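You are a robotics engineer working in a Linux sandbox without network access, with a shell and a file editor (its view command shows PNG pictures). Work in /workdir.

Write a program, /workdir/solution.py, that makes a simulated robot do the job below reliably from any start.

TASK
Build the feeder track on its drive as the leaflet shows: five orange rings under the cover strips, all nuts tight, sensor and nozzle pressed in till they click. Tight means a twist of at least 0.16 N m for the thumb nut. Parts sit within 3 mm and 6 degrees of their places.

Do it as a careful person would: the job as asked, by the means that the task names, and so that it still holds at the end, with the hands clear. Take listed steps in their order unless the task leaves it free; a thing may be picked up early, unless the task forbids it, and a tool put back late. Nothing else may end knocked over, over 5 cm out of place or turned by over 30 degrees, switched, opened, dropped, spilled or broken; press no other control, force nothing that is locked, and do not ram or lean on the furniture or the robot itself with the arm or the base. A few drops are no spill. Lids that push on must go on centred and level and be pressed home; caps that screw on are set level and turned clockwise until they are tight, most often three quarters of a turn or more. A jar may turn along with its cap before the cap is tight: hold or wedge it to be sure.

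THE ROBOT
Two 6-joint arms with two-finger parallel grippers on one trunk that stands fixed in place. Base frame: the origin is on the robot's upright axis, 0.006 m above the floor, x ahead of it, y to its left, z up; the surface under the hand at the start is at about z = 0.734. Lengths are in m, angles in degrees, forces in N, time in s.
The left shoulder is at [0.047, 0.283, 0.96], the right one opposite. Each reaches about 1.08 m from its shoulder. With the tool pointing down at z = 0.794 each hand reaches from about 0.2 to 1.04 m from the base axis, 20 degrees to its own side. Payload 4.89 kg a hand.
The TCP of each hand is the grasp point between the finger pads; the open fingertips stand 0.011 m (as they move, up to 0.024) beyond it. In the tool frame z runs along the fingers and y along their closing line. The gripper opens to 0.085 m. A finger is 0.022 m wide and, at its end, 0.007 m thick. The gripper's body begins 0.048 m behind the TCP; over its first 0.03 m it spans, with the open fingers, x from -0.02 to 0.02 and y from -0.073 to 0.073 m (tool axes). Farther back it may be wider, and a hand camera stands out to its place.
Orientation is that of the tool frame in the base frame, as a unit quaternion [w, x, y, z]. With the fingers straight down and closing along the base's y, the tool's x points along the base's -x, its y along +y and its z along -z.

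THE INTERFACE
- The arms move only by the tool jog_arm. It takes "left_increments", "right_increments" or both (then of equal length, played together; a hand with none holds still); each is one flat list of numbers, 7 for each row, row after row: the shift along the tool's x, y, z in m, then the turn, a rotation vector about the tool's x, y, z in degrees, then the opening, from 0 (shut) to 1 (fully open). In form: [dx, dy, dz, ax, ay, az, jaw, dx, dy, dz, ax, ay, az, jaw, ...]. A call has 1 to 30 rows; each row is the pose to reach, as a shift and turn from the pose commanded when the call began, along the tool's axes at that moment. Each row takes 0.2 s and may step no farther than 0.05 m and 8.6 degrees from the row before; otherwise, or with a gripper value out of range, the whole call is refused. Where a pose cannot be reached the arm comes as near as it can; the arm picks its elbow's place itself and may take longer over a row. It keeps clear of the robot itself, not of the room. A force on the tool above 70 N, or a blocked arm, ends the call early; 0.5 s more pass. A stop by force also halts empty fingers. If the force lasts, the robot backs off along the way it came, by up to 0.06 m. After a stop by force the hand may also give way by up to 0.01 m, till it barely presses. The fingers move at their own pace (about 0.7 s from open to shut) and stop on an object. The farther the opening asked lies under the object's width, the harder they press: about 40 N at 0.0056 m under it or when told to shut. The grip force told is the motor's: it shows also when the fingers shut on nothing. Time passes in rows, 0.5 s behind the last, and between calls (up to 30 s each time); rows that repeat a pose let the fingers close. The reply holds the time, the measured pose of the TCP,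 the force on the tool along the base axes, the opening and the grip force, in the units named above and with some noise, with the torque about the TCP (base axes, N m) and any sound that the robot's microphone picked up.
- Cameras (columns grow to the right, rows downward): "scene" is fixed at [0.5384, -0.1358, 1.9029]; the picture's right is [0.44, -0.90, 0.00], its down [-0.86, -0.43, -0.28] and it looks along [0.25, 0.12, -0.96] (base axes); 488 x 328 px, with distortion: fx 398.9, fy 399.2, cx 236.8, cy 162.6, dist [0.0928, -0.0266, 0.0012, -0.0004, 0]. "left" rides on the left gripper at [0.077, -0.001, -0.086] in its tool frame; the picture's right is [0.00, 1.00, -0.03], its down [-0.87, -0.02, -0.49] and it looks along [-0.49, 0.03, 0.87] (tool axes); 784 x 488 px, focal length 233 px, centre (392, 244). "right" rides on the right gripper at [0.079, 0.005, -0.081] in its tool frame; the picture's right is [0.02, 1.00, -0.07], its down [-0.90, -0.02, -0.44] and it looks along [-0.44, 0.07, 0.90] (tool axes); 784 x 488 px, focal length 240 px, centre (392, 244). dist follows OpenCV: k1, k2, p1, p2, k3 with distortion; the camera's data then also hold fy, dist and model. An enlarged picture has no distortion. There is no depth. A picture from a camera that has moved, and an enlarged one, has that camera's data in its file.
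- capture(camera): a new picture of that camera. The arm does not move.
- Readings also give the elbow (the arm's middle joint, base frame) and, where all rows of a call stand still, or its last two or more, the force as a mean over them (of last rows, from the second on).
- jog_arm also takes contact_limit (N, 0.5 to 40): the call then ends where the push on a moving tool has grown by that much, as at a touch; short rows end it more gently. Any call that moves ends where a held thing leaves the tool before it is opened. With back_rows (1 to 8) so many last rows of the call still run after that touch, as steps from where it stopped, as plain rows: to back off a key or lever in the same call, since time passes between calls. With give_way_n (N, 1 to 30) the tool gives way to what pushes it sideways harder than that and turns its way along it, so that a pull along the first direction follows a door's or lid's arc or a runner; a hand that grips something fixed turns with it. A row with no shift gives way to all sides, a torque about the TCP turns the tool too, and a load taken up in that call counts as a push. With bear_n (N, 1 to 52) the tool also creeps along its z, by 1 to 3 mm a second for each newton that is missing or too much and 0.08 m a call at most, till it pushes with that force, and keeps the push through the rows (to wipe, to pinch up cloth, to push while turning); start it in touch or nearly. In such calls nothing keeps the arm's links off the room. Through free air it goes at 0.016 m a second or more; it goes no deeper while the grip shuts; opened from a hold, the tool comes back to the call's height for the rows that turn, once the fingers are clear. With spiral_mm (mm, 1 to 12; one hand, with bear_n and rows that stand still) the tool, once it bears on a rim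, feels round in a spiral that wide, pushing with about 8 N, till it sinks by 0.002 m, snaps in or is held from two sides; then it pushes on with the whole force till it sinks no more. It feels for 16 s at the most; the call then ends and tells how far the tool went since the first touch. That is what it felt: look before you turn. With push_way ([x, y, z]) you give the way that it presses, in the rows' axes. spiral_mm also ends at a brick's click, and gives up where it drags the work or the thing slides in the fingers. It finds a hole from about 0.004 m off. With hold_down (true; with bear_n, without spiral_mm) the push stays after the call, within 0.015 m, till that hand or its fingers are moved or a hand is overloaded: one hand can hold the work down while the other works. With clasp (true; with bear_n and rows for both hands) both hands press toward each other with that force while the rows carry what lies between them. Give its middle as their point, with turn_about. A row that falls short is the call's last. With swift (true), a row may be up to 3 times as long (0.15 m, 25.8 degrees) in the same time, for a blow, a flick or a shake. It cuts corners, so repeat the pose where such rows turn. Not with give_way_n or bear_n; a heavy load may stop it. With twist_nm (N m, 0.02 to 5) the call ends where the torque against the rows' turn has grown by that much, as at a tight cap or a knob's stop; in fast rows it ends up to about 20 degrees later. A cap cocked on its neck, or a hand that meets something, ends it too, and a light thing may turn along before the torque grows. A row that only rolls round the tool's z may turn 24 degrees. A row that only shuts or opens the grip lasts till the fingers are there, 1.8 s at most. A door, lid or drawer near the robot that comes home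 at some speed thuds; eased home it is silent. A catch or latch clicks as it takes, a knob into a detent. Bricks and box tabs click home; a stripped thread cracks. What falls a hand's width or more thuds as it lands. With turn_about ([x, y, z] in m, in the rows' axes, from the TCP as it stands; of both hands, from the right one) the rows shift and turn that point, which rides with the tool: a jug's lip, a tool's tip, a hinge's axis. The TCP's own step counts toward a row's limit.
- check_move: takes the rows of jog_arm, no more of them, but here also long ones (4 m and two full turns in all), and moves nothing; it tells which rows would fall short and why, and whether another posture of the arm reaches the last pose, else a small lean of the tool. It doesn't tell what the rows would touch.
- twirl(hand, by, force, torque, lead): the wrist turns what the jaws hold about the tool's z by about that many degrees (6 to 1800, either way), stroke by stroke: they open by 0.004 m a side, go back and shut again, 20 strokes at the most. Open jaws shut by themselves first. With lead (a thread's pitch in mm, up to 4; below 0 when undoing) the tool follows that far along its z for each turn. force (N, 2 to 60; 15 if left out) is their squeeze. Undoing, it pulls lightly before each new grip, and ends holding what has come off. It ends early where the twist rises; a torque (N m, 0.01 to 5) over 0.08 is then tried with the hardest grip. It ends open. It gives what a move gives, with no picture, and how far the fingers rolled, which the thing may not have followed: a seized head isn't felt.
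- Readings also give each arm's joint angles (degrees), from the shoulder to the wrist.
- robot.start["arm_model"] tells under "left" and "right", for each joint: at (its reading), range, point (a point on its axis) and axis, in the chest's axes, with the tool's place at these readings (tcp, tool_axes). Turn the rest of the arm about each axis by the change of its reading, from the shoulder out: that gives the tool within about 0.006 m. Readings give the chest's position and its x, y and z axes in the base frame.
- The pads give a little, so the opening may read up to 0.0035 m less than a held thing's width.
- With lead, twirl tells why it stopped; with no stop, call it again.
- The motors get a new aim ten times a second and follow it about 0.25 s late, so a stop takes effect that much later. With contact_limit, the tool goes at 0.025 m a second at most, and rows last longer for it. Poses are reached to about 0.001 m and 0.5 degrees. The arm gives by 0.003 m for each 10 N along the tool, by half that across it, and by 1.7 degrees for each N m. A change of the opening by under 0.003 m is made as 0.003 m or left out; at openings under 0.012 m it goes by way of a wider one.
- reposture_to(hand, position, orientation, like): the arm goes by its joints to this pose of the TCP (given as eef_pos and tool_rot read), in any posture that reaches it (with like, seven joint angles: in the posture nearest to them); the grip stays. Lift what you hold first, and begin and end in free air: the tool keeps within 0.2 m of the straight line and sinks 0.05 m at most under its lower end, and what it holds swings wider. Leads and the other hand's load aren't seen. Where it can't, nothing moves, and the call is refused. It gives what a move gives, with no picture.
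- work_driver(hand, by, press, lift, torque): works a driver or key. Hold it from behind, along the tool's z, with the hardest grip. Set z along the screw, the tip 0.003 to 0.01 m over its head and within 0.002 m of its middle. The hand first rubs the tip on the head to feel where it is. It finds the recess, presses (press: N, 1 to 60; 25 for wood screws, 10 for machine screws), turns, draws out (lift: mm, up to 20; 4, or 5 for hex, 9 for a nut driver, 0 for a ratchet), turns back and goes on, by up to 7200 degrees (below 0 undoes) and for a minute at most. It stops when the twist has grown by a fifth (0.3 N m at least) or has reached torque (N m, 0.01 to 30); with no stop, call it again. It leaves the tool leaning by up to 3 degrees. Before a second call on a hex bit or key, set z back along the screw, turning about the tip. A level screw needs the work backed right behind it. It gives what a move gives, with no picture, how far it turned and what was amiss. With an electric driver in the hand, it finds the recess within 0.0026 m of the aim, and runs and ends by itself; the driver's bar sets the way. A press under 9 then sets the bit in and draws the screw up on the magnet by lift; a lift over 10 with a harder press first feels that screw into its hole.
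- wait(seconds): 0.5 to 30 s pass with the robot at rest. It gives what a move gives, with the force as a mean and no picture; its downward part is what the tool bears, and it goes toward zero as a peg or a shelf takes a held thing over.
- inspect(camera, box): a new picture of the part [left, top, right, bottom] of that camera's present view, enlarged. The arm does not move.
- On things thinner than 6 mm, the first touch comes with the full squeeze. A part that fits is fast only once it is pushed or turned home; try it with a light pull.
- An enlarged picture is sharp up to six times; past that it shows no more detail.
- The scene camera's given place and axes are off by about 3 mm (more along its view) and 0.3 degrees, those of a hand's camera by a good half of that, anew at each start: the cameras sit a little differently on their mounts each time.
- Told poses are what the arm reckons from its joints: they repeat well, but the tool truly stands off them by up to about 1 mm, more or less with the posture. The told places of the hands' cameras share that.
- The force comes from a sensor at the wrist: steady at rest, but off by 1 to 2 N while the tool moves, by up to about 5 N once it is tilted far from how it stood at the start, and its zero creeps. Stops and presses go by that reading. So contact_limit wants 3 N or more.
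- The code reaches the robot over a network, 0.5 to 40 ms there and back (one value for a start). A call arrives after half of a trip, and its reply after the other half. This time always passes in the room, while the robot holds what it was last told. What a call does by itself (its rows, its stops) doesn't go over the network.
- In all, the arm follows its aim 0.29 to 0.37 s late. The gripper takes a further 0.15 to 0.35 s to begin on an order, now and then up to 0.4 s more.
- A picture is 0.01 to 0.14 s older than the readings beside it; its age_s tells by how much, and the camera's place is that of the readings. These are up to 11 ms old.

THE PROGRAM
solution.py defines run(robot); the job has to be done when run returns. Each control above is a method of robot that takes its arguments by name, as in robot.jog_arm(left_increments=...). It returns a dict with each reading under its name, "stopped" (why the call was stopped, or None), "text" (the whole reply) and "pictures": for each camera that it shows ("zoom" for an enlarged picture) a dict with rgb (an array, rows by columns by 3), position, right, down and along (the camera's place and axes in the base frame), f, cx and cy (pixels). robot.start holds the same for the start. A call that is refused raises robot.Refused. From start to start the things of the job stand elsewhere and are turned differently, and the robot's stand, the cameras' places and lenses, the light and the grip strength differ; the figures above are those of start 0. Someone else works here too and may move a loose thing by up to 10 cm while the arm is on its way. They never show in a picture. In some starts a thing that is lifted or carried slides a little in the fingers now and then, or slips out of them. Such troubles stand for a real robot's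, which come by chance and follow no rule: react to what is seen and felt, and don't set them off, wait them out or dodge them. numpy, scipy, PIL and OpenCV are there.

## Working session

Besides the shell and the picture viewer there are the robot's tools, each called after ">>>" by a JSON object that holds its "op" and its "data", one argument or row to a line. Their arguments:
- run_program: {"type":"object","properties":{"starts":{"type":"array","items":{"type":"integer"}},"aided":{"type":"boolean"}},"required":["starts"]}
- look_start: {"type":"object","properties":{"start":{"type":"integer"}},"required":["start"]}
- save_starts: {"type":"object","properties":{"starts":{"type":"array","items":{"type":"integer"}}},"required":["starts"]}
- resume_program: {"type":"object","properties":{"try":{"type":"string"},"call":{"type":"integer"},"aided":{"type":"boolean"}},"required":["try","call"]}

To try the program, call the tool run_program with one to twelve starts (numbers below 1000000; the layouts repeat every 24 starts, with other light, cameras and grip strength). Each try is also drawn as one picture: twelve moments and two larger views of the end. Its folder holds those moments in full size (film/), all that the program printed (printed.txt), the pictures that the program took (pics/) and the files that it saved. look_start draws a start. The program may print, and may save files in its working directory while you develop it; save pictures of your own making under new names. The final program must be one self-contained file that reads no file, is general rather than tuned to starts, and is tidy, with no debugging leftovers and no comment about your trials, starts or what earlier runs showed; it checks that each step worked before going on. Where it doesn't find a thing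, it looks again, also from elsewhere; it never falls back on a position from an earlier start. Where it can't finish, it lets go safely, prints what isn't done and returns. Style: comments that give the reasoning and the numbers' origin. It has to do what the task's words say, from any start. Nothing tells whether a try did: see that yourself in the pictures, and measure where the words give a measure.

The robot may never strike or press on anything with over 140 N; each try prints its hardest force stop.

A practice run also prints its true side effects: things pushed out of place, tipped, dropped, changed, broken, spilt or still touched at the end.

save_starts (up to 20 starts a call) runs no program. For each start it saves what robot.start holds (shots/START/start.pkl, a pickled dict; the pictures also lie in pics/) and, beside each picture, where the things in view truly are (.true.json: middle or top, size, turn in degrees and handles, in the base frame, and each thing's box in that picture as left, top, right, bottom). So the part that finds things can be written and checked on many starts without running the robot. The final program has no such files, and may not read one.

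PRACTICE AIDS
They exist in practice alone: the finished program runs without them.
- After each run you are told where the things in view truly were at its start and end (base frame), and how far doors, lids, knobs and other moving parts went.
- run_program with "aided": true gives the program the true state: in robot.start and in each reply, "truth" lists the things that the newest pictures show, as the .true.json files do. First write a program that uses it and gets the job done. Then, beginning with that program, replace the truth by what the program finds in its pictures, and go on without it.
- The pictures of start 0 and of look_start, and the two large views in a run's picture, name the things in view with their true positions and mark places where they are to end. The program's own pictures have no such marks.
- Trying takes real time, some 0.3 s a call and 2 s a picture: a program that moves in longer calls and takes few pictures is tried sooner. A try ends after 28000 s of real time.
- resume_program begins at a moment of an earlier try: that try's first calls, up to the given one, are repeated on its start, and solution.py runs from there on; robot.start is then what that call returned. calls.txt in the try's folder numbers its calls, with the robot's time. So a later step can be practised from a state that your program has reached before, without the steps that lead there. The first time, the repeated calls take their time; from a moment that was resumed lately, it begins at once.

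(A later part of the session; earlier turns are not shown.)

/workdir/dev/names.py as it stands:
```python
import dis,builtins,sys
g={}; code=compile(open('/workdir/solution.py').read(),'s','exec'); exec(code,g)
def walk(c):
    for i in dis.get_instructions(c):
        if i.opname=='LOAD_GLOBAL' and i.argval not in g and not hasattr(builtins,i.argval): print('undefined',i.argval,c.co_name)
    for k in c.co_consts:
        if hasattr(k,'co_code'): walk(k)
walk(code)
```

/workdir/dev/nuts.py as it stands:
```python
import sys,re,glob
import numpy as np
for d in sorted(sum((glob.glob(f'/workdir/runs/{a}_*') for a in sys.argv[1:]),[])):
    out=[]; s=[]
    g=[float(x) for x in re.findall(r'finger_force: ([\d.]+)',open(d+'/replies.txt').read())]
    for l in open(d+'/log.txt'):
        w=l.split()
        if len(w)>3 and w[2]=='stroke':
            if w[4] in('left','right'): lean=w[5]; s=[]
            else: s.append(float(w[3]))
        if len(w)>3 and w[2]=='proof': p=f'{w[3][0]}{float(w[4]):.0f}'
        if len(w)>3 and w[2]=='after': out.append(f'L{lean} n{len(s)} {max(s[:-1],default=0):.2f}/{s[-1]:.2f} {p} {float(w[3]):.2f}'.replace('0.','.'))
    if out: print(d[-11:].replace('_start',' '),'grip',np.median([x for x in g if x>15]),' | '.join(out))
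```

```bash
cd /workdir && ls runs | tail -30 && wc -l src/*.py && cat build.sh && python dev/nuts.py 044 | tail -40
```

```text
039_start78
039_start80
039_start82
039_start94
040_start23
041_start76
042_start100
042_start102
042_start104
042_start107
042_start112
042_start113
042_start119
042_start99
043_start101
043_start103
043_start105
043_start106
043_start108
043_start96
043_start97
043_start98
044_start109
044_start110
044_start111
044_start114
044_start115
044_start116
044_start117
044_start118
    98 src/10_geometry.py
   113 src/20_shapes.py
    96 src/25_parts.py
   304 src/30_vision.py
    51 src/35_relief.py
   269 src/40_arm.py
   330 src/50_survey.py
   265 src/60_scene.py
   239 src/70_grips.py
   287 src/80_handler.py
   396 src/85_builder.py
  2448 total
#!/bin/bash
# ./build.sh [extra dev file] : development build;  ./build.sh final : tidy build
cd /workdir
if [ "$1" = final ]; then cat src/*.py | grep -v '#DEV' > solution.py; else cat src/*.py dev/devhooks.py "$@" > solution.py; fi
python3 -c "exec(compile(open('solution.py').read(),'solution.py','exec'))" && wc -l solution.py
python3 dev/names.py
44 109 grip 46.7 L0 n7 .05/.18 T2 .18 | L0 n7 .05/.24 T1 .14 | L0 n1 .00/.24 T1 .22 | L0 n7 .05/.24 T0 .13
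44 110 grip 43.7 L0 n8 .02/.29 T1 .18 | L0 n8 .03/.31 T14 .22 | L0 n8 .04/.26 T1 .20 | L0 n8 .04/.31 T1 .18
44 111 grip 37.7 L0 n8 .23/.26 T1 .09 | L0 n6 .02/.20 T1 .12 | L0 n9 .21/.30 T1 .18 | L0 n7 .23/.27 T0 .22
44 114 grip 44.7 L8 n16 .07/.20 T1 .19 | L0 n8 .02/.26 T1 .18 | L0 n8 .04/.21 T1 .22 | L0 n8 .04/.26 T1 .13
44 115 grip 41.7 L0 n7 .04/.21 T2 .18 | L0 n7 .05/.30 T15 .18 | L0 n9 .24/.20 T1 .19 | L0 n7 .02/.24 T2 .17
44 116 grip 35.75 L0 n6 .03/.21 T1 .13 | L0 n6 .03/.23 T1 .12 | L0 n6 .03/.24 T13 .13 | L0 n6 .04/.26 T1 .23
44 117 grip 44.7 L0 n6 .03/.23 T1 .25 | L0 n6 .05/.19 T2 .16 | L0 n6 .03/.27 T11 .20 | L0 n6 .04/.32 T4 .15
44 118 grip 41.7 L0 n7 .05/.26 T2 .19 | L0 n7 .03/.18 T1 .14 | L0 n7 .05/.25 T1 .17 | L0 n7 .04/.15 T1 .17
```

```bash
cd /workdir && for s in 109 111 114; do echo == $s; ls -d runs/*_start$s; cat runs/04*_start$s/printed.txt | head -40; done
```

```text
== 109
runs/044_start109
thumb nut 3: the nut does not get tight
The feeder track is built.
== 111
runs/044_start111
nozzle: the fingers did not get hold of the part
The feeder track is built.
== 114
runs/044_start114
nozzle: the fingers did not get hold of the part
The feeder track is built.
```

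```bash
cd /workdir && cat src/85_builder.py
```

```text
# ----------------------------------------------------------------------------------------------
# Building
# ----------------------------------------------------------------------------------------------

TIGHT = 0.16        # N m, as the task asks
SAFE_TWIST = 0.35   # the shut pads slip on a nut at about 0.27 N m; a stronger grip stops here


def misfit(part, seat):
    """How far a part is beside and above its seat, and by how many degrees it is turned from it."""
    x, y, z = part.middle - apply(seat, part.shape.middle)
    if KINDS[part.kind].period:
        return np.hypot(x, y), z, min(apart(part.T, T)[1] for T in twins(part.kind, seat))
    return np.hypot(x, y), z, angle(part.T[:3, 2], Z)


class Builder(Handler):
    def measure_drive(self):
        hand, views = self.hand_near(self.drive.middle), []
        for x, y in ((-0.5, 0.7), (-0.5, -0.2), (0.5, -0.2), (0.5, 0.7)):
            self.look(hand, self.drive.T[:3, 3], 0.2, self.drive.T[:3, :3] @ [x, y, -1])
            views.append(hand.view(self.drive.corners, 0.005))
        self.drive = resized(self.drive, views, (3,) + CLOSE_REACHES, (3, 3, 4, 0.01, 0.01, 1), 2)
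        self.table = self.drive.corners[:, 2].min()
        # The labels on the top plate's side, a red STOP and a blue AIR, tell its ends apart.
        labels = np.mgrid[-78:79:2, -27:28:54, -9:-1:2].reshape(3, -1).T
        labels, vote = labels[abs(labels[:, 0]) > 52] * self.scale * MM, 0
        for view in views:
            facing = labels[labels[:, 1] * (apply(inverse(self.drive.T), view.eye)[1] - labels[:, 1]) > 0]
            if len(facing):
                pixels = view.project(apply(self.drive.T, facing))[None]
                vote += view.read(view.shade("red") - view.shade("blue"), pixels)[0] @ np.sign(facing[:, 0])
        log("labels", vote)  #DEV
        if vote < 0:
            self.drive.T = self.drive.T @ turn(Z, 180)
        self.loose = [thing.at(raised(thing.T, self.table - thing.T[2, 3])) if "rack" in thing.kind
                      else Thing(thing.kind, self.scale, thing.T) for thing in self.loose]
        dev_pic("drive", views[:2], [(self.drive.shape, self.drive.T)])  #DEV
        log("drive", self.scale, mmd(self.drive.T), self.table)  #DEV

    def grip_later(self, part, T):
        """A grip, or None, for a part in this pose when the track stands and the other parts are gone."""
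        later = copy.copy(self)
        later.built = [Thing("whole track", self.scale, np.eye(4))]
        later.loose = [thing for thing in self.loose if thing.kind not in PINCHES]
        return Planner(later, part, T).any_grip()

    def bring_out_next(self):
        """Works on a part that lies where the track would shut it in; tells what was done."""
        for part in list(self.loose):
            x, y, _ = abs(apply(inverse(self.drive.T), part.middle))
            if part.kind in PINCHES and x < 0.2 and y < 0.2 and not part.troubles and not self.grip_later(part, part.T):
                log("bring out", part.kind, x, y)  #DEV
                if self.move_aside(part, self.examine(part), [Thing("whole track", 1.5, self.drive.T)]):
                    return "set down"
                part.troubles += 1      # unless the shove works, it is left for its own step
                self.shove(part, lambda scene, T: scene.grip_later(part, T))
                part.troubles -= 1
                return "shoved"
        return "done"

    def make_room(self):
        """What does not come out in a few tries is left for its own step."""
        self.persist("making room", lambda told: self.bring_out_next() if max(told.values(), default=0) < 6 else "done")

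    def track_shape(self):
        """The drive with all that has been built on it."""
        shapes = [(self.drive.shape, np.eye(4))] + [(part.shape, part.T) for part in self.built]
        return Shape([solid.moved(T) for shape, T in shapes for solid in shape.solids],
                     [hole.moved(T) for shape, T in shapes for hole in shape.holes])

    def track_pose(self, views, reaches=(3, 3) + CLOSE_REACHES, sigmas=(2, 2, 3, 0.01, 0.01, 0.3)):
        """The drive's pose as it shows in these views, with the errors of their arm and posture."""
        return fit(self.track_shape(), self.drive.T, views, reaches, sigmas)

    def sight_seat(self, step, hand, goal, hover):
        """Looks at the seat from both sides, in the very posture that is to reach it: that takes
        the arm's own errors out. Gives the change to the drive's pose."""
        aside = unit(hover[:3, 1] * [1, 1, 0]) * (hand.opening / 2 + 0.024)
        seat = apply(goal, hand.load.shape.corners * ([0.55, 1, 1] if hand.load.shape.is_long else 1))
        entry = np.c_[seat[:, :2], np.full(len(seat), self.drive.T[2, 3] + step.entry * MM)]
        # The camera of a steeply leant hand would see the seat edge-on.
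        hover = raised(hover, max(entry[0, 2] + 0.065 - apply(hover, hand.mount[:3, 3])[2], 0))
        views = []
        for side in sorted((-1, 1), key=lambda side: side * aside @ (hover - hand.pose)[:3, 3]):
            self.travel(hand, self.clear_of_track(hand, shift(side * aside) @ hover))
            views.append(hand.view(np.vstack([seat, entry]), 0.008))
            views[-1].hidden |= View.grown(views[-1].silhouette(hand.carried.outlines), 10)
        T = self.track_pose(views, CLOSE_REACHES, (1, 1, 0.6, 0.01, 0.01, 0.2))     # from so near, they err less
        log("track", edge_score(self.track_shape(), T, views, 0.5), mmd(inverse(self.drive.T) @ T))  #DEV
        dev_pic("guide", views, [(self.track_shape(), T)])  #DEV
        change = T @ inverse(self.drive.T)
        seen = [part.at(T @ part.T) for part in self.built]
        for block in [part for part in seen if part.kind == step.guide]:    # it has play in its socket
            others = [part for part in seen if part is not block]
            found = fit(block.shape, block.T, views, CLOSE_REACHES, (1, 1, 0.3, 0.01, 0.01, 3), blockers=others)
            log("block", edge_score(block.shape, found, views, 0.5, others), mmd(inverse(block.T) @ found))  #DEV
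            change = shift((found - block.T)[:3, 3]) @ change
        return change

    def clear_of_track(self, hand, T, gap=0.009):
        relief = self.relief(0.012)
        for _ in range(2):
            T = hand.within_reach(raised(T, max(gap - relief.headroom(hand.skin(T)), 0)))
        return T

    def poses_over(self, point, hand, lean, room, *openings):
        """The longest run of poses, 6 degrees apart and clockwise, with the fingertips at the point."""
        outward = hand.outward(point)
        middle = attitude(leaning(outward, lean), heading(outward)) @ shift(0, 0, -fingertip(openings[0]))
        poses = [shift(point) @ turn(Z, -degrees) @ middle for degrees in range(-162, 163, 6)]
        runs = itertools.groupby(poses, lambda T: room.fits(hand, T, *openings) and hand.reaches(raised(T, 0.012)))
        return max((list(run) for fits, run in runs if fits), key=len, default=[])

    def tighten(self, nut, seat):
        """Runs a nut down its stud and tightens it, stroke by stroke.

        Where no arm reaches the stud upright, the leaning hand swings round it."""
        width, room = nut.shape.size[0], Room(self, nut)
        options = [(self.poses_over(apply(seat, Z * (4.5 + 0.1 * lean) * MM), hand, lean, room, width, open_for(width)), hand, lean)
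                   for lean in (0, 8, 14, 20, 28) for hand in self.hands]
        stroke, hand, lean = max(options, key=lambda o: min(len(o[0]), 40) - 0.3 * o[2] + 5 * (o[1] in self.busy))
        log("stroke", len(stroke) * 6, hand.side, lean)  #DEV
        if len(stroke) < 5:
            raise Trouble("no hand can turn the nut")
        rows = stroke if lean else stroke[::3]      # a plain roll may go three times as fast
        back = [raised(T, 1.2 * MM) for T in rows[::-1]]    # so each stroke bears down with 3 N
        hand.jaw = open_for(width)
        self.travel(hand, hand.within_reach(raised(back[-1], 0.035)))
        hand.home_in(hand.within_reach(raised(back[-1], 0.024)))
        if hand.approach(back[-1]) > 2 * MM:
            raise Trouble("the fingers do not get round the nut")
        slow = [about(seat[:3, 3], turn(Z, -degrees)) @ rows[0] for degrees in range(0, min(6 * len(stroke) - 6, 56), 2)]

        def rest_of(poses):
            n = np.argmin([apart(T, hand.aim)[1] for T in poses])
            return [between(hand.aim, poses[n], 0.5), *poses[n:], poses[-1]]

        # Six turns bring it down onto the strip. There the pads slip before the thread can suffer.
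        is_down = is_tight = False
        for _ in range(int(11 * 60 / len(stroke)) + 2):
            free = hand.moment[2]
            hand.grip(0)
            if abs(hand.opening - width) > 2 * MM:
                raise Trouble("the nut is not on its stud")
            if is_down:     # a slow stroke makes it as tight as the grip allows, and proves the twist on its way
                hand.play(slow, twist_nm=max(1.15 * TIGHT - (hand.moment[2] - free), 0.05))
                is_tight = "torque" in (hand.reply["stopped"] or "")
                log("  proof", is_tight, apart(hand.pose, rows[0])[1], hand.moment[2] - free)  #DEV
                hand.play(rest_of(slow), twist_nm=SAFE_TWIST + TIGHT)
                log("  after", hand.moment[2] - free, hand.reply["stopped"])  #DEV
            else:
                hand.play(rows, twist_nm=SAFE_TWIST)
                log("  stroke", abs(hand.moment[2] - free), hand.force, hand.reply["stopped"])  #DEV
            twist = hand.moment[2]
            hand.grip(open_for(width))
            is_down = twist - hand.moment[2] > TIGHT / 2
            if is_tight:
                hand.let_go()
                return
            hand.play(rest_of(back))
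        raise Trouble("the nut does not get tight")

    def ease_along(self, ring, seat):
        """Draws a ring along the channel by its hole, as no finger fits in beside it.

        Slanted by 20 degrees, the 14 mm edge of the shut fingertips dips 4 mm into the hole.
        It is clear of the ring 4.7 mm ahead of its middle, and meets it 7.5 mm ahead."""
        way, room = seat[:3, 0] * np.sign(seat[:3, 0] @ (seat - ring.T)[:3, 3]), Room(self, ring)
        (now, _, _), (due, _, floor) = apply(inverse(self.drive.T), [ring.T[:3, 3], seat[:3, 3]])
        for lean, yaw, hand in itertools.product(range(0, 31, 3), (0, 180), self.hands):
            R = swing(-Z, leaning(hand.outward(ring.middle), lean)) @ attitude(leaning(-way, 20), heading(way) + yaw)
            edge = min(apply(R, [(x * MM, 0, fingertip(0)) for x in (-11, 11)]), key=lambda point: point[2])
            start, end = (shift(apply(self.drive.T, [x, 0, floor + (3 + 0.05 * lean) * MM]) + ahead * way - edge) @ R
                          for x, ahead in ((now, 4.7 * MM), (due, 7.5 * MM)))
            if room.fits(hand, start, 0) and room.fits(hand, end, 0):
                break
        else:
            raise Trouble("no hand can get at the ring")
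        hand.jaw = 0
        self.travel(hand, hand.within_reach(raised(start, 0.02)))
        hand.home_in(hand.within_reach(raised(start, 0.008)))
        hand.approach(start)
        log("dipped", (hand.pose - start)[:3, 3] * 1000, lean)  #DEV
        hand.approach(raised(end, max(hand.pose[2, 3] - start[2, 3], 0)))
        log("eased", hand.force, hand.reply["stopped"])  #DEV
        hand.move(shift(-2 * MM * way) @ hand.aim)
        hand.let_go()
        ring.T = seat

    def touch(self, part, point):
        """Sets the shut fingertips of a hand on a point of a part; gives the hand."""
        room, hands = Room(self, part), sorted(self.hands, key=lambda hand: hand not in self.busy)
        for lean, hand in itertools.product(range(0, 31, 2), hands):
            poses = self.poses_over(point, hand, lean, room, 0)
            if poses:
                break
        else:
            raise Trouble("no hand can press on the part")
        touch = poses[len(poses) // 2]
        hand.jaw = 0
        self.travel(hand, hand.within_reach(raised(touch, 0.015)))
        hand.home_in(hand.within_reach(raised(touch, 0.005)))
        hand.approach(raised(touch, -0.012))
        log("touch", (hand.pose - touch)[:3, 3] * 1000, lean)  #DEV
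        return hand

    def press_flat(self, ring, seat):
        """Presses on the high rim of a ring that rests on its neighbour, and works it to and fro."""
        hand = self.touch(ring, ring.corners[ring.corners[:, 2].argmax()])
        hand.bear_down(8, [shift(mm * MM * seat[:3, 0]) @ hand.aim for mm in (0, 0, 0, -2, -2, 0, 2, 2, 0, 0)])
        log("flat", (hand.pose - seat)[2, 3] / MM, hand.force)  #DEV
        hand.let_go()
        ring.T = seat

    def press_home(self, part):
        """Presses on a part's top with the shut fingers, ever harder, until it clicks."""
        hand = self.touch(part, apply(part.T, Z * part.shape.high[2]))
        for push in (12, 20, 28, 36, 44, 52):       # such fits take 5 to 45 N
            hand.bear_down(push, [hand.aim] * 6)
            log("press", push, hand.force)  #DEV
            if self.has_clicked():
                break
        hand.move(hand.within_reach(raised(hand.aim, GIVE * push + 0.01)))
        hand.take_bearings()
        if not self.has_clicked():
            raise Trouble("the part does not click in")

    def has_clicked(self):
        return any("snap" in sound or "click" in sound for hand in self.hands for sound in hand.sounds)

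    def mount(self, step, hand, goal, lift):
        """Lowers the load into its seat; where it comes to stand on the rim, it feels round for the way in."""
        def hover():
            return self.clear_of_track(hand, raised(goal @ inverse(hand.load.T), lift + 0.011))

        change = self.sight_seat(step, hand, goal, hover())
        goal, track = change @ goal, Relief(self.table, [part.at(change @ part.T) for part in self.assembly()], 0)
        # Once its guides hold it, a part drops the rest of the way or is screwed or pressed down.
        guided = lift - 3 * MM if step.kind == "nut" or step.guide else np.clip(lift - 5 * MM, 3 * MM, 7 * MM)
        for other in self.hands:
            other.sounds.clear()
        for attempt in range(3):
            self.travel(hand, hover())
            self.measure_load(hand, refine=attempt == 0)
            tool = goal @ inverse(hand.load.T)
            if (not Posture(hand.side, tool).feasible(-3 * MM)
                    or track.headroom(apply(tool, np.vstack(hand_skin(round(hand.opening / MM))))) < -2 * MM):
                raise Trouble("the part has slid too far in the fingers")
            over = self.clear_of_track(hand, raised(tool, lift + 0.004), 0.004)
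            hand.home_in(over)
            if step.kind == "ring":
                above = self.enter_channel(hand, tool)
            else:
                hand.approach(raised(tool, lift + MM))
                above = hand.set_down(tool[2, 3])
                if guided <= above < lift + 4 * MM:
                    hand.bear_down(10, [hand.aim] * 2, spiral_mm=4)
                    above = hand.pose[2, 3] - tool[2, 3]
                    log("  spiral", hand.reply["stopped"])  #DEV
            log("lowered", above / MM, np.round((hand.pose - tool)[:2, 3] * 1000, 2), hand.force)  #DEV
            if above < guided:
                self.loose.append(hand.let_go().at(raised(goal, above) if step.kind == "nut" or step.guide else goal))
                return
            hand.move(hand.within_reach(raised(hand.aim, over[2, 3] - hand.pose[2, 3] + 0.003)), stride=0.005)
        self.failures += [tool] * 3
        raise Trouble("the part does not go down into its seat")

    def enter_channel(self, hand, tool):
        """Lowers a ring onto the rails and rubs it across them, so that it slips in between."""
        hand.approach(raised(tool, -4 * MM))
        above = hand.pose[2, 3] - tool[2, 3]
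        if above > -2 * MM:
            low, across = raised(tool, above - 1.2 * MM), self.drive.T[:3, 1] * MM
            hand.play([shift(y * across) @ low for y in (0, 0, 2.2, 2.2, 0, -2.2, -2.2, 0, 0)])
            log("  rubbed", above / MM, np.round(self.drive.T[:3, :3].T @ (hand.pose - tool)[:3, 3] / MM, 1), hand.force)  #DEV
        return above

    def choose(self, kind, seat):
        """The part to go on with: one that is on the track already, or else the nearest willing one."""
        def parts():
            return [thing for thing in self.loose if thing.kind == kind]

        if not parts():
            self.look_for(kind, self.drive.middle)
        if not parts():
            raise Trouble("the part is nowhere to be seen")
        return min(parts(), key=lambda part: (not self.is_on_drive(part), part.troubles,
                                              np.linalg.norm(part.middle - seat[:3, 3])))

    def advance(self, step, place, told):
        """Looks at the step's part and does what comes next for it; tells what that was."""
        part = self.choose(step.kind, self.drive.T @ place)
        lift = (step.entry - step.place[2]) * self.scale * MM
        views = self.examine(part)
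        part.troubles += 1
        if self.is_on_drive(part):
            seat = self.track_pose(views) @ place
            aside, above, degrees = misfit(part, seat)
            log("misfit", aside / MM, above / MM, degrees)  #DEV
            if (step.kind == "nut" or step.guide) and not part.is_fast:
                if aside < 3 * MM and above < lift - 2 * MM and degrees < 12:
                    self.tighten(part, seat) if step.kind == "nut" else self.press_home(part)
                    part.T, part.is_fast = seat, True
                    return "fastened"
            elif step.kind == "ring" and aside > 1.8 * MM and abs(above) < 2 * MM and degrees < 5:
                self.ease_along(part, seat)
                return "eased along"
            elif step.kind == "ring" and aside < 3 * MM and above < 6 * MM and degrees >= 5 and told["pressed flat"] < 2:
                self.press_flat(part, seat)
                return "pressed flat"
            elif aside < 2.2 * MM and abs(above) < 2 * MM and degrees < 5:  # the task allows 3 mm and 6 degrees
                self.loose.remove(part)
                return "done"
            elif part.is_fast:
                part.is_fast = False
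                raise Trouble("the part is fast but not in its place")

        seat = self.drive.T @ place
        if step.kind == "ring":     # no finger fits between the rails: it is let go as it enters them
            seat, lift = raised(seat, lift - 0.8 * MM), 0
        plan, is_direct = Planner(self, part, part.T).plan(seat, lift + 2 * MM, told["set down"])
        if not plan:
            self.shove(part, lambda scene, T: Planner(scene, part, T).plan(seat, lift + 2 * MM, told["set down"])[0])
            return "shoved"
        log("plan", plan.hand.side, is_direct, plan.cost, angle(plan.take[:3, 2], -Z), angle((plan.goal @ plan.hold.tool)[:3, 2], -Z))  #DEV
        self.take(part, plan, views)
        if not is_direct:
            self.measure_load(plan.hand)
            self.put_down(plan.hand, plan.goal)
            return "set down"
        self.mount(step, plan.hand, plan.goal, lift)
        if step.kind == "ring":
            self.loose[-1].T = self.drive.T @ place
        return "mounted"

    def build(self, step):
        """Works on a step until its part is seen in its place."""
        place = shift(self.scale * MM * np.array(step.place)) @ turn(Z, step.yaw)
        self.persist(step.name, lambda told: self.advance(step, place, told))
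        self.built.append(Thing(step.kind, self.scale, place))
        self.built[-1].step = step

    def doubtful_parts(self):
        """Of the parts of earlier steps that lie uncovered, those that a look does not show in their places."""
        bare = [part for part in self.built[:-1] if not any(
            other.kind == COVERED_BY.get(part.kind) and other.T[1, 3] * part.T[1, 3] >= 0 for other in self.built)]
        if not bare:
            return []
        try:
            views = self.views_of(Thing("whole track", self.scale, self.drive.T), 0)
        except (Trouble, self.robot.Refused):
            return bare
        track, doubtful = self.track_pose(views), []
        self.drive.T = between(self.drive.T, track, 0.25)     # over many looks, their errors even out
        for part in bare:
            seat, others = track @ part.T, [other.at(track @ other.T) for other in self.built if other is not part]
            found = fit(part.shape, seat, views, CLOSE_REACHES, (2, 2, 2, 3, 3, 3), blockers=others)
            score = edge_score(part.shape, found, views, 0.5, others) / KINDS[part.kind].likeness
            aside, above, degrees = misfit(part.at(found), seat)
            log("  check", part.step.name, score, aside / MM, above / MM, degrees)  #DEV
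            if score < CERTAIN or np.hypot(aside, above) > 1.5 * MM or degrees > 3:
                doubtful.append(part)
        dev_pic("check", views, [(self.track_shape(), track)])  #DEV
        return doubtful

    def check_track(self):
        """Goes back to the steps whose parts may have been shifted since, before they get covered."""
        for part in self.doubtful_parts():
            self.built.remove(part)
            part.T, part.is_fast = self.drive.T @ part.T, part.kind not in COVERED_BY
            self.loose.append(part)
            self.build(part.step)


def run(robot):
    job = Builder(robot)
    try:
        job.survey()
        job.measure_drive()
        job.make_room()
        for step in STEPS:
            job.build(step)
            job.check_track()
        print("The feeder track is built.")
    except (Trouble, robot.Refused) as trouble:
        done = [part.step for part in job.built]
        print(f"Given up, as {trouble}. Not done:", ", ".join(step.name for step in STEPS if step not in done))
        job.empty_hands()
    for hand in job.hands:
        try:
            job.park(hand)
        except (Trouble, robot.Refused) as trouble:
            print("Not parked:", trouble)
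```

```bash
cd /workdir && grep -n -i "nut\|tight" runs/044_start109/log.txt | cut -c1-220 | head -60; cat dev/lg dev/rp
```

```text
17:[58 334s] found nut [1.01, 1.01, 1.0, 1.0]
241:[498 1061s] === step 12 thumb nut 1
242:[502 1066s] examine nut [0.835] [ 0.7 -0.2 -0.3] tilt 1.2 
251:[521 1091s] === step 12 thumb nut 1
252:[525 1096s] examine nut [0.8352] [ 1.2 -0.1 -0.5] tilt 1.3 
264:[563 1231s] === step 12 thumb nut 1
265:[567 1236s] examine nut [0.8624] [-0.2  0.1  0.2] tilt 1.8 
270:[571 1242s] === step 13 thumb nut 2
271:[575 1247s] examine nut [0.8488] [0.1 0.5 0.3] tilt 1.6 
280:[594 1273s] === step 13 thumb nut 2
281:[598 1278s] examine nut [0.8622] [ 0.7 -0.5 -0.5] tilt 1.9 
293:[635 1404s] === step 13 thumb nut 2
294:[639 1408s] examine nut [0.8605] [-0.1 -0.3 -0.3] tilt 1.9 
299:[643 1414s]   check thumb nut 1 0.9435 0.7707 -0.2818 1.5276
300:[643 1414s] === step 14 thumb nut 3
301:[647 1419s] examine nut [0.8561] [0.4 0.7 0.7] tilt 1.4 
310:[665 1445s] === step 14 thumb nut 3
311:[669 1450s] examine nut [0.8877] [ 1.4 -0.4 -0.9] tilt 2.1 
328:[729 1667s] TROUBLE the nut does not get tight
329:[730 1668s] === step 14 thumb nut 3
330:[734 1672s] examine nut [0.8794] [-0.7 -0.2 -4.7] tilt 2.1 
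336:[746 1761s] === step 14 thumb nut 3
337:[750 1765s] examine nut [0.8759] [ 0.7 -0.4 -0.5] tilt 2.0 
341:[754 1772s]   check thumb nut 1 0.9518 0.368 -0.0098 0.8322
342:[754 1772s]   check thumb nut 2 0.9587 0.1895 -0.663 0.6895
343:[754 1772s] === step 15 thumb nut 4
344:[759 1779s] examine nut [0.8541] [-0.   0.8 -0.4] tilt 1.0 
354:[780 1810s] === step 15 thumb nut 4
355:[784 1814s] examine nut [0.8451] [ 0.5  0.3 -1.2] tilt 1.8 
367:[821 1942s] === step 15 thumb nut 4
368:[825 1946s] examine nut [0.8658] [-0.5 -0.2 -0.3] tilt 1.7 
372:[829 1952s]   check thumb nut 1 0.9539 0.3647 0.2152 0.7683
373:[829 1952s]   check thumb nut 2 0.9587 0.3946 -0.3126 1.2513
374:[829 1952s]   check thumb nut 3 0.9634 0.6946 -0.093 1.0268
399:[874 2086s]   check thumb nut 1 0.9546 0.5935 0.0425 1.0052
400:[874 2086s]   check thumb nut 2 0.9514 0.4179 -0.4355 0.2526
401:[874 2086s]   check thumb nut 3 0.9551 0.7518 0.1506 0.2823
402:[874 2086s]   check thumb nut 4 0.9454 0.0288 -0.126 0.9572
431:[937 2239s]   check thumb nut 1 0.9575 0.6523 -0.1355 0.7768
432:[937 2239s]   check thumb nut 2 0.9531 0.381 -0.507 0.4
433:[937 2239s]   check thumb nut 3 0.9735 0.7329 0.1292 0.4657
434:[937 2239s]   check thumb nut 4 0.9462 0.0778 -0.354 0.6079
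#!/bin/bash
# dev/lg run from to [grep]
awk -v a=$2 -v b=$3 '{n=substr($1,2)+0; if(n>=a&&n<=b){$2="";print}}' /workdir/runs/$1/log.txt | grep -E "${4:-.}" | sed 's/\[ /[/g' | cut -c2-150
#!/bin/bash
# dev/rp RUN from to : short replies
awk -v a=$2 -v b=$3 '$1>=a && $1<=b' /workdir/runs/$1/replies.txt | sed -E "s/(left|right)_(tool_rot|contact_force|moment|grip_width|finger_force)/\2/g; s/; (left|right) joints allow[^;]*//; s/; (left|right)_mean force[^;]*//; s/; stops so far[^;]*//; s/; the commanded pose.*//; s/jog_arm //; s/time: //; s/_eef_pos//; s/contact_force/F/; s/tool_rot/q/; s/grip_width/w/; s/finger_force/g/; s/moment/M/; s/, /,/g; s/the force on the tool //; s/ \((left|right) hand\)//; s/'push_way[^}]*//" | cut -c1-230
```

```bash
cd /workdir && dev/lg 044_start109 643 750; dev/rp 044_start109 672 684; dev/rp 044_start109 722 746
```

```text
643  check stop block 0.878 0.5217 0.2272 0.5635
643  check air block 1.0114 0.4129 0.2264 1.5097
643  check cover strip 2 1.0145 0.3097 -0.3626 0.3256
643  check thumb nut 1 0.9435 0.7707 -0.2818 1.5276
643  === step 14 thumb nut 3
647  examine nut [0.8561] [0.4 0.7 0.7] tilt 1.4
647  plan left True 0.001 0.0 0.0037
649  hover 0.7188
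652  gripped 0.0006 0.0228 0.0224 [-0.1 -0.6 -0.7] [-0.37 0.37 -0.03][0.24 0.24 0.05]
657  track 0.7959 [-0.03 -0.03 0.1 ][0. -0. 0.05]
659  load 0.7621 0.7621 [-0.19 -0. -0.36] [-0.1 -0.8 0. ]
662  down 5.4859 [0. 0.5 1.5] True
663  down 5.4859 [0.5 0.2 0.9] True
663  lowered 5.4859 [0.47 -0.52] [0.7 -0.4 -0.5]
665  === step 14 thumb nut 3
669  examine nut [0.8877] [1.4 -0.4 -0.9] tilt 2.1
669  misfit 0.6312 4.9625 0.0
669  stroke 330 left 0
675  stroke 0.0 [0.6 -0.5 -0.9] None
679  stroke 0.03 [0.5 0.1 2.3] None
683  stroke 0.03 [0.4 -0.5 0. ] None
687  stroke 0.03 [0.7 -0.2 -0.2] None
691  stroke 0.03 [0.9 0.2 2.5] None
695  stroke 0.03 [1.1 0.2 1.6] None
699  stroke 0.2 [0.2 0. -0.9] stopped in row 19 (left hand): the torque grew by the amount asked; the commanded pose is now the measured one
703  stroke 0.17 [-0.6 -0.6 0.7] stopped in row 4 (left hand): the torque grew by the amount asked; the commanded pose is now the measured one
707  stroke 0.23 [0.1 -0.9 -0.8] stopped in row 4 (left hand): the torque grew by the amount asked; the commanded pose is now the measured one
711  stroke 0.23 [-0.6 -1. 0.2] stopped in row 4 (left hand): the torque grew by the amount asked; the commanded pose is now the measured one
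715  stroke 0.2 [0.3 -0.7 -0.9] stopped in row 4 (left hand): the torque grew by the amount asked; the commanded pose is now the measured one
719  stroke 0.2 [-0.1 -0.8 -0.3] stopped in row 4 (left hand): the torque grew by the amount asked; the commanded pose is now the measured one
723  stroke 0.23 [0.1 -0.9 -0.1] stopped in row 4 (left hand): the torque grew by the amount asked; the commanded pose is now the measured one
727  stroke 0.26 [1.5 -0.2 -1. ] None
729  TROUBLE the nut does not get tight
730  === step 14 thumb nut 3
734  examine nut [0.8794] [-0.7 -0.2 -4.7] tilt 2.1
734  misfit 0.8959 -0.2206 0.0
734  stroke 330 left 0
739  stroke 0.24 [2.6 -3.1 -1.2] None
743  proof True 1.3121 -0.17
744  after 0.22 None
746  === step 14 thumb nut 3
750  examine nut [0.8759] [0.7 -0.4 -0.5] tilt 2.0
750  misfit 0.8562 -0.3822 0.0
672 {'contact_limit': 6} | 1328.2; left: [0.8563,0.1639,0.9001]; q: [-0.001,0.974,-0.228,0.002]; F: [1.0,-0.8,-1.1]; M: [0.05,0.06,-0.04]; w: 0.0295; g: 0.1
673 {'contact_limit': 4} | 1330.8; left: [0.8564,0.164,0.8762]; q: [-0.001,0.974,-0.228,0.002]; F: [0.3,-0.4,-0.5]; M: [0.02,-0.02,-0.01]; w: 0.0295; g: 0.0
674 {} | 1332.4; left: [0.8563,0.1638,0.8764]; q: [-0.001,0.974,-0.228,0.002]; F: [-0.2,-0.6,-0.1]; M: [-0.1,-0.02,-0.01]; w: 0.0228; g: 46.9
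675 {'twist_nm': 0.35} | 1336.8; left: [0.8564,0.1638,0.8756]; q: [-0.001,0.997,0.084,0.001]; F: [0.6,-0.5,-0.9]; M: [0.02,0.02,-0.01]; w: 0.0228; g: 46.5
676 {} | 1338.2; left: [0.8564,0.1638,0.8756]; q: [-0.001,0.997,0.084,0.001]; F: [0.2,-0.6,-1.2]; M: [0.04,-0.01,-0.03]; w: 0.0293; g: 0.0
677 {} | 1343.0; left: [0.8564,0.1639,0.8765]; q: [0.001,0.974,-0.228,-0.001]; F: [0.7,0.7,-1.3]; M: [-0.14,0.04,-0.04]; w: 0.0293; g: 0.0
678 {} | 1344.5; left: [0.8564,0.1638,0.8766]; q: [0.001,0.974,-0.228,-0.001]; F: [0.6,-0.3,-1.5]; M: [-0.07,0.07,-0.04]; w: 0.0228; g: 46.8
679 {'twist_nm': 0.35} | 1348.9; left: [0.8563,0.1638,0.8758]; q: [0.001,0.997,0.083,0.001]; F: [0.5,0.1,2.3]; M: [-0.14,0.05,-0.01]; w: 0.0228; g: 46.8
680 {} | 1350.3; left: [0.8562,0.1636,0.875]; q: [0.001,0.997,0.083,0.001]; F: [0.5,0.0,-0.9]; M: [-0.03,0.03,-0.03]; w: 0.0295; g: 0.0
681 {} | 1355.1; left: [0.8565,0.1637,0.8762]; q: [0.001,0.974,-0.228,0.0]; F: [0.6,-0.7,-1.3]; M: [0.06,0.04,-0.01]; w: 0.0295; g: 0.0
682 {} | 1356.5; left: [0.8566,0.1638,0.8764]; q: [0.001,0.973,-0.229,0.0]; F: [1.1,-0.7,-1.1]; M: [0.17,0.05,-0.04]; w: 0.0228; g: 47.2
683 {'twist_nm': 0.35} | 1361.1; left: [0.8566,0.1637,0.8755]; q: [0.001,0.997,0.081,0.0]; F: [0.4,-0.5,0.0]; M: [0.05,0.05,0.02]; w: 0.0228; g: 46.7
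684 {} | 1362.5; left: [0.8565,0.1637,0.8751]; q: [0.001,0.997,0.083,0.0]; F: [0.7,-0.2,-1.2]; M: [0.0,0.05,-0.01]; w: 0.0293; g: 0.0
722 {} | 1446.7; left: [0.856,0.1639,0.8763]; q: [0.0,0.975,-0.224,0.001]; F: [-0.6,-1.2,-0.5]; M: [-0.17,0.1,-0.02]; w: 0.0228; g: 46.4
723 {'twist_nm': 0.35} | 1448.0; left: [0.8562,0.1638,0.8758]; q: [0.001,0.916,-0.4,0.002]; F: [0.1,-0.9,-0.1]; M: [0.11,-0.05,-0.25]; w: 0.0228; g: 46.4; stopped in row 4: the torque grew by the amount asked
724 {} | 1449.5; left: [0.8562,0.1639,0.8758]; q: [0.001,0.917,-0.4,0.002]; F: [0.7,-0.2,-0.6]; M: [-0.01,0.05,-0.05]; w: 0.0295; g: 0.0
725 {} | 1450.9; left: [0.8564,0.1641,0.877]; q: [0.001,0.974,-0.227,0.002]; F: [1.2,-0.9,-1.5]; M: [0.09,0.13,-0.05]; w: 0.0295; g: 0.0
726 {} | 1452.5; left: [0.8563,0.1639,0.8758]; q: [0.001,0.974,-0.227,0.002]; F: [-0.1,-2.2,-1.1]; M: [0.23,-0.05,-0.06]; w: 0.0228; g: 46.9
727 {'twist_nm': 0.35} | 1460.1; left: [0.8563,0.1638,0.875]; q: [-0.001,0.996,0.087,0.0]; F: [1.5,-0.2,-1.0]; M: [0.0,0.19,0.21]; w: 0.0228; g: 47.1
728 {} | 1461.5; left: [0.8563,0.1638,0.875]; q: [-0.001,0.996,0.084,0.0]; F: [1.2,0.0,-1.1]; M: [-0.03,0.16,-0.03]; w: 0.0295; g: 0.0
729 {} | 1466.3; left: [0.8563,0.1638,0.8762]; q: [0.001,0.974,-0.227,-0.002]; F: [0.8,-1.1,-1.2]; M: [0.13,0.08,-0.05]; w: 0.0295; g: 0.0
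730 {} | 1468.2; left: [0.8563,0.1638,0.9099]; q: [0.0,0.974,-0.228,-0.002]; F: [0.3,-0.6,-1.9]; M: [0.04,-0.01,-0.04]; w: 0.0295; g: 0.0
731 {} | 1469.9; left: [0.8246,0.2216,0.928]; q: [0.001,0.974,-0.228,-0.001]; F: [-0.2,-1.0,-0.7]; M: [0.11,-0.07,-0.02]; w: 0.0295; g: 0.1
733 {} | 1472.5; left: [0.7641,0.1844,0.8737]; q: [-0.031,0.913,-0.218,0.343]; F: [2.1,1.9,-1.3]; M: [-0.27,0.09,-0.26]; w: 0.0295; g: 0.1
735 {} | 1476.5; left: [0.8558,0.1645,0.911]; q: [0.002,0.973,-0.23,0.001]; F: [0.1,0.0,-1.4]; M: [-0.02,-0.02,-0.06]; w: 0.0295; g: 0.1
736 {'contact_limit': 6} | 1478.3; left: [0.8555,0.1645,0.9004]; q: [0.002,0.973,-0.23,0.002]; F: [0.7,0.1,-1.1]; M: [-0.06,0.06,-0.02]; w: 0.0295; g: 0.1
737 {'contact_limit': 4} | 1480.9; left: [0.8561,0.1645,0.8764]; q: [0.002,0.973,-0.23,0.002]; F: [1.0,-0.2,-0.9]; M: [-0.02,0.11,-0.02]; w: 0.0295; g: 0.0
738 {} | 1482.3; left: [0.856,0.1642,0.8764]; q: [0.002,0.973,-0.23,-0.002]; F: [0.0,-1.6,-0.1]; M: [-0.16,0.23,0.02]; w: 0.0228; g: 46.6
739 {'twist_nm': 0.35} | 1489.5; left: [0.8558,0.1637,0.8754]; q: [0.002,0.996,0.085,0.001]; F: [2.6,-3.1,-1.2]; M: [0.05,0.16,0.22]; w: 0.0228; g: 46.9
740 {} | 1491.0; left: [0.8558,0.1637,0.8754]; q: [0.002,0.996,0.084,0.001]; F: [1.5,-0.5,-1.5]; M: [0.04,0.17,-0.02]; w: 0.0295; g: 0.1
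741 {} | 1495.8; left: [0.8552,0.164,0.877]; q: [-0.001,0.974,-0.228,0.0]; F: [0.7,-0.9,-1.6]; M: [0.09,0.06,-0.02]; w: 0.0295; g: 0.0
742 {} | 1497.4; left: [0.8553,0.1642,0.877]; q: [-0.001,0.974,-0.228,0.0]; F: [0.2,-1.3,-1.2]; M: [0.25,-0.06,-0.04]; w: 0.0228; g: 46.8
743 {'twist_nm': np.float64(0.204)} | 1498.6; left: [0.8554,0.1642,0.877]; q: [-0.001,0.97,-0.241,0.001]; F: [0.3,-0.8,-0.6]; M: [0.04,0.01,-0.19]; w: 0.0228; g: 46.4; stopped in row 4: the torque grew by the amount asked
744 {'twist_nm': 0.51} | 1506.6; left: [0.8559,0.1648,0.8759]; q: [-0.001,0.767,-0.641,0.001]; F: [3.5,-0.7,1.1]; M: [0.08,-0.05,0.2]; w: 0.0228; g: 46.3
745 {} | 1507.8; left: [0.8555,0.1639,0.8751]; q: [0.0,0.767,-0.641,-0.001]; F: [1.0,-0.2,-1.7]; M: [-0.03,0.11,-0.03]; w: 0.0295; g: 0.1
746 {} | 1509.6; left: [0.8558,0.1636,0.9093]; q: [0.0,0.767,-0.641,-0.001]; F: [1.1,-0.3,-1.9]; M: [-0.01,0.13,-0.02]; w: 0.0295; g: 0.1
```

```bash
cd /workdir && for s in 111 114; do grep -n -B8 -A8 "TROUBLE" runs/044_start$s/log.txt | cut -c1-200; done
```

```text
336-[735 1880s]   check thumb nut 1 0.9633 0.0557 0.2562 1.2058
337-[735 1880s]   check thumb nut 2 0.9422 0.4319 0.1157 0.6007
338-[735 1880s]   check thumb nut 3 0.9819 0.2438 0.1517 1.2472
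339-[735 1880s] === step 16 nozzle
340-[740 1890s] examine nozzle [0.7607] [-0.7 -0.   0.4] tilt 93.3 
341-[740 1894s] plan right False 96.1013 2.0 2.0
342-[742 1899s] hover 0.6419 
343-[749 1906s] gripped 0.004 0.0 0.0084 [-0.2 -1.2 10.9] [ -1.81  -0.6  -10.26][ 0.13 -0.63 -0.01]
344:[749 1906s] TROUBLE the fingers did not get hold of the part
345-[750 1907s] === step 16 nozzle
346-[754 1913s] examine nozzle [0.7599] [0.8 0.6 0. ] tilt 92.9 
347-[754 1917s] plan right False 100.5164 10.1736 2.0
348-[756 1922s] hover 0.7681 
349-[759 1925s] gripped 0.0006 0.0083 0.0084 [0.4 0.2 2.2] [-0.04  0.12 -0.56][-0.01 -0.07  0.02]
350-[761 1928s] load 0.7483 0.7483 [ 0.16 -0.06 -0.03] [ 0.  -0.4 -0.3] 
351-[763 1937s] put down 0.0005 [ 768.71 -172.04  745.88][ 83.57 -48.25 -45.79]
352-[765 1939s] === step 16 nozzle
346-[791 1978s]   check thumb nut 2 0.9783 0.3692 -0.2338 1.3731
347-[791 1978s]   check thumb nut 3 0.9655 0.2503 -0.074 1.8667
348-[791 1978s] === step 16 nozzle
349-[793 1983s] ARRIVAL [0.002, 0.3453]
350-[797 1989s] examine nozzle [0.7493] [-0.9  0.6  1. ] tilt 94.0 
351-[797 1993s] plan left True 70.6145 53.6965 39.9979
352-[800 2001s] hover 0.7605 
353-[805 2049s] gripped 0.0124 0.0195 0.0132 [-0.5  1.3 -0.9] [ 2.56 -8.92 -8.21][ 0.27  0.19 -0.02]
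354:[805 2049s] TROUBLE the fingers did not get hold of the part
355-[806 2053s] === step 16 nozzle
356-[807 2056s] ARRIVAL [0.0028, 0.3801]
357-[812 2065s] examine nozzle [0.7985] [ 2.4 -0.6  0.1] tilt 94.0 
358-[812 2068s] plan left True 75.6014 39.1421 54.9979
359-[814 2075s] ARRIVAL [0.0033, 0.4983]
360-[815 2076s] hover 0.8818 
361-[820 2081s] gripped 0.0007 0.0132 0.0132 [-0.3  1.6  0.1] [ 0.04 -0.32 -0.47][0.04 0.36 0.02]
362-[825 2089s] track 0.9115 [-0.19 -0.59 -0.28][-0.   -0.    0.18]
```

```bash
cd /workdir && grep -h "  after" runs/04[234]_*/log.txt | awk '{print $5}' | sort | uniq -c; grep "  after" runs/04[234]_*/log.txt | grep -v None | cut -c1-150; grep -h "  after" runs/04[234]_*/log.txt | awk '{print $4}' | sort -n | uniq -c | tr '\n' ';'; echo; grep -h "  proof" runs/04[234]_*/log.txt | awk '{print $6}' | sort -n | uniq -c | tr '\n' ';'; dev/rp 044_start111 740 750; dev/rp 044_start114 798 806
```

```text
    109 None
      1 0.02;      1 0.03;      1 0.04;      4 0.08;      1 0.09;      2 0.1;      3 0.11;      3 0.12;      7 0.13;      8 0.14;     10 0.15;      3 0.16;     13 0.17;     13 0.18;     10 0.19;      9 0.2;      5 0.21;      7 0.22;      4 0.23;      1 0.24;      1 0.25;      2 0.28;
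      1 -0.34;      1 -0.3;      9 -0.29;      4 -0.28;      4 -0.27;      4 -0.26;      6 -0.25;     15 -0.24;     10 -0.23;     10 -0.22;      3 -0.21;     11 -0.2;      3 -0.19;      6 -0.18;      4 -0.17;      3 -0.16;      2 -0.15;      1 -0.14;      1 -0.12;      1 -0.11;      2 -0.09;      1 -0.06;      1 0.05;      2 0.06;      2 0.08;      1 0.09;      1 0.1;741 {} | 1579.6; right: [0.9856,-0.3883,0.7989]; q: [0.018,-0.005,1.0,-0.003]; F: [0.6,-0.1,1.8]; M: [0.0,0.1,0.0]; w: 0.0151; g: 0.0
743 {'contact_limit': 6} | 1581.6; right: [0.9869,-0.3872,0.7879]; q: [0.018,-0.005,1.0,0.004]; F: [0.7,0.1,2.0]; M: [-0.02,0.13,0.02]; w: 0.0151; g: 0.1
744 {'contact_limit': 6} | 1583.1; right: [0.9877,-0.3879,0.7882]; q: [0.018,-0.005,1.0,0.004]; F: [-0.1,0.2,2.3]; M: [-0.03,0.03,0.0]; w: 0.0151; g: 0.0
745 {'contact_limit': 6} | 1584.6; right: [0.9868,-0.3873,0.7883]; q: [0.019,-0.005,1.0,-0.001]; F: [1.6,0.2,1.6]; M: [-0.03,0.27,0.01]; w: 0.0151; g: 0.1
746 {'contact_limit': 4} | 1587.0; right: [0.9877,-0.3878,0.7705]; q: [0.019,-0.005,1.0,-0.001]; F: [1.0,-0.4,2.4]; M: [0.07,0.16,0.02]; w: 0.0156; g: 0.8; stopped in row 9: changed by as much as was asked
747 {'contact_limit': 4} | 1588.4; right: [0.9878,-0.3878,0.7704]; q: [0.019,-0.005,1.0,-0.001]; F: [0.6,-0.3,2.9]; M: [0.07,0.17,0.02]; w: 0.0156; g: 0.5; stopped in row 4: changed by as much as was asked
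748 {} | 1589.9; right: [0.9878,-0.3878,0.7704]; q: [0.019,-0.005,1.0,-0.001]; F: [1.1,-0.4,1.8]; M: [0.06,0.17,0.02]; w: 0.0156; g: 1.2
749 {} | 1591.8; right: [0.9888,-0.3884,0.7767]; q: [0.023,-0.005,1.0,-0.001]; F: [-0.2,-1.2,10.9]; M: [-0.08,0.15,-0.01]; w: 0.0; g: 27.4
750 {} | 1593.1; right: [0.9869,-0.3874,0.7987]; q: [0.02,-0.005,1.0,0.001]; F: [0.5,-0.2,1.1]; M: [0.03,0.11,-0.01]; w: 0.0; g: 30.1; stopped in row 4: the held thing left the tool
798 {} | 1811.3; right: [0.4498,-0.5004,1.0449]; q: [0.001,0.0,1.0,-0.002]; F: [-0.9,0.4,-2.0]; M: [-0.05,-0.14,0.03]; w: 0.0275; g: 0.0
799 {} | 1816.7; left: [1.0025,0.0234,0.8025]; q: [0.23,0.847,-0.281,0.388]; F: [-0.5,0.8,-1.7]; M: [-0.19,-0.18,0.01]; w: 0.0195; g: 0.1
801 {'contact_limit': 6} | 1818.6; left: [1.001,0.0219,0.793]; q: [0.228,0.848,-0.278,0.389]; F: [-0.5,0.6,-1.1]; M: [-0.12,-0.15,0.02]; w: 0.0195; g: 0.0
802 {'contact_limit': 4} | 1822.0; left: [1.0039,0.0381,0.7919]; q: [0.226,0.845,-0.276,0.399]; F: [-0.7,1.0,-1.3]; M: [-0.17,-0.21,-0.01]; w: 0.0195; g: 0.0; the left forearm leant on something,up to 73 N; hardest press of base,t
803 {'contact_limit': 4} | 1825.8; left: [1.0025,0.0413,0.7854]; q: [0.226,0.847,-0.275,0.395]; F: [-0.2,1.3,-1.1]; M: [-0.17,-0.11,-0.07]; w: 0.0195; g: 0.0; the left forearm leant on something,up to 82 N; hardest press of base,t
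804 {'contact_limit': 4} | 1829.1; left: [1.0024,0.0416,0.7819]; q: [0.226,0.848,-0.275,0.393]; F: [-0.3,0.9,-1.4]; M: [-0.17,-0.14,-0.02]; w: 0.0195; g: 0.1; the left forearm leant on something,up to 78 N; hardest press of base,t
805 {'contact_limit': 4} | 1831.2; left: [1.0009,0.0296,0.7767]; q: [0.228,0.848,-0.276,0.391]; F: [-0.5,1.3,-0.9]; M: [-0.2,-0.16,-0.04]; w: 0.0195; g: 0.0; the left forearm leant on something,up to 41 N; hardest press of base,tr
806 {} | 1833.1; left: [1.0036,0.0338,0.8097]; q: [0.228,0.848,-0.276,0.391]; F: [-1.1,0.8,-2.0]; M: [-0.22,-0.29,0.03]; w: 0.0195; g: 0.2; the left forearm leant on something,up to 4 N; hardest press of base,trunk or arm so far: 
```

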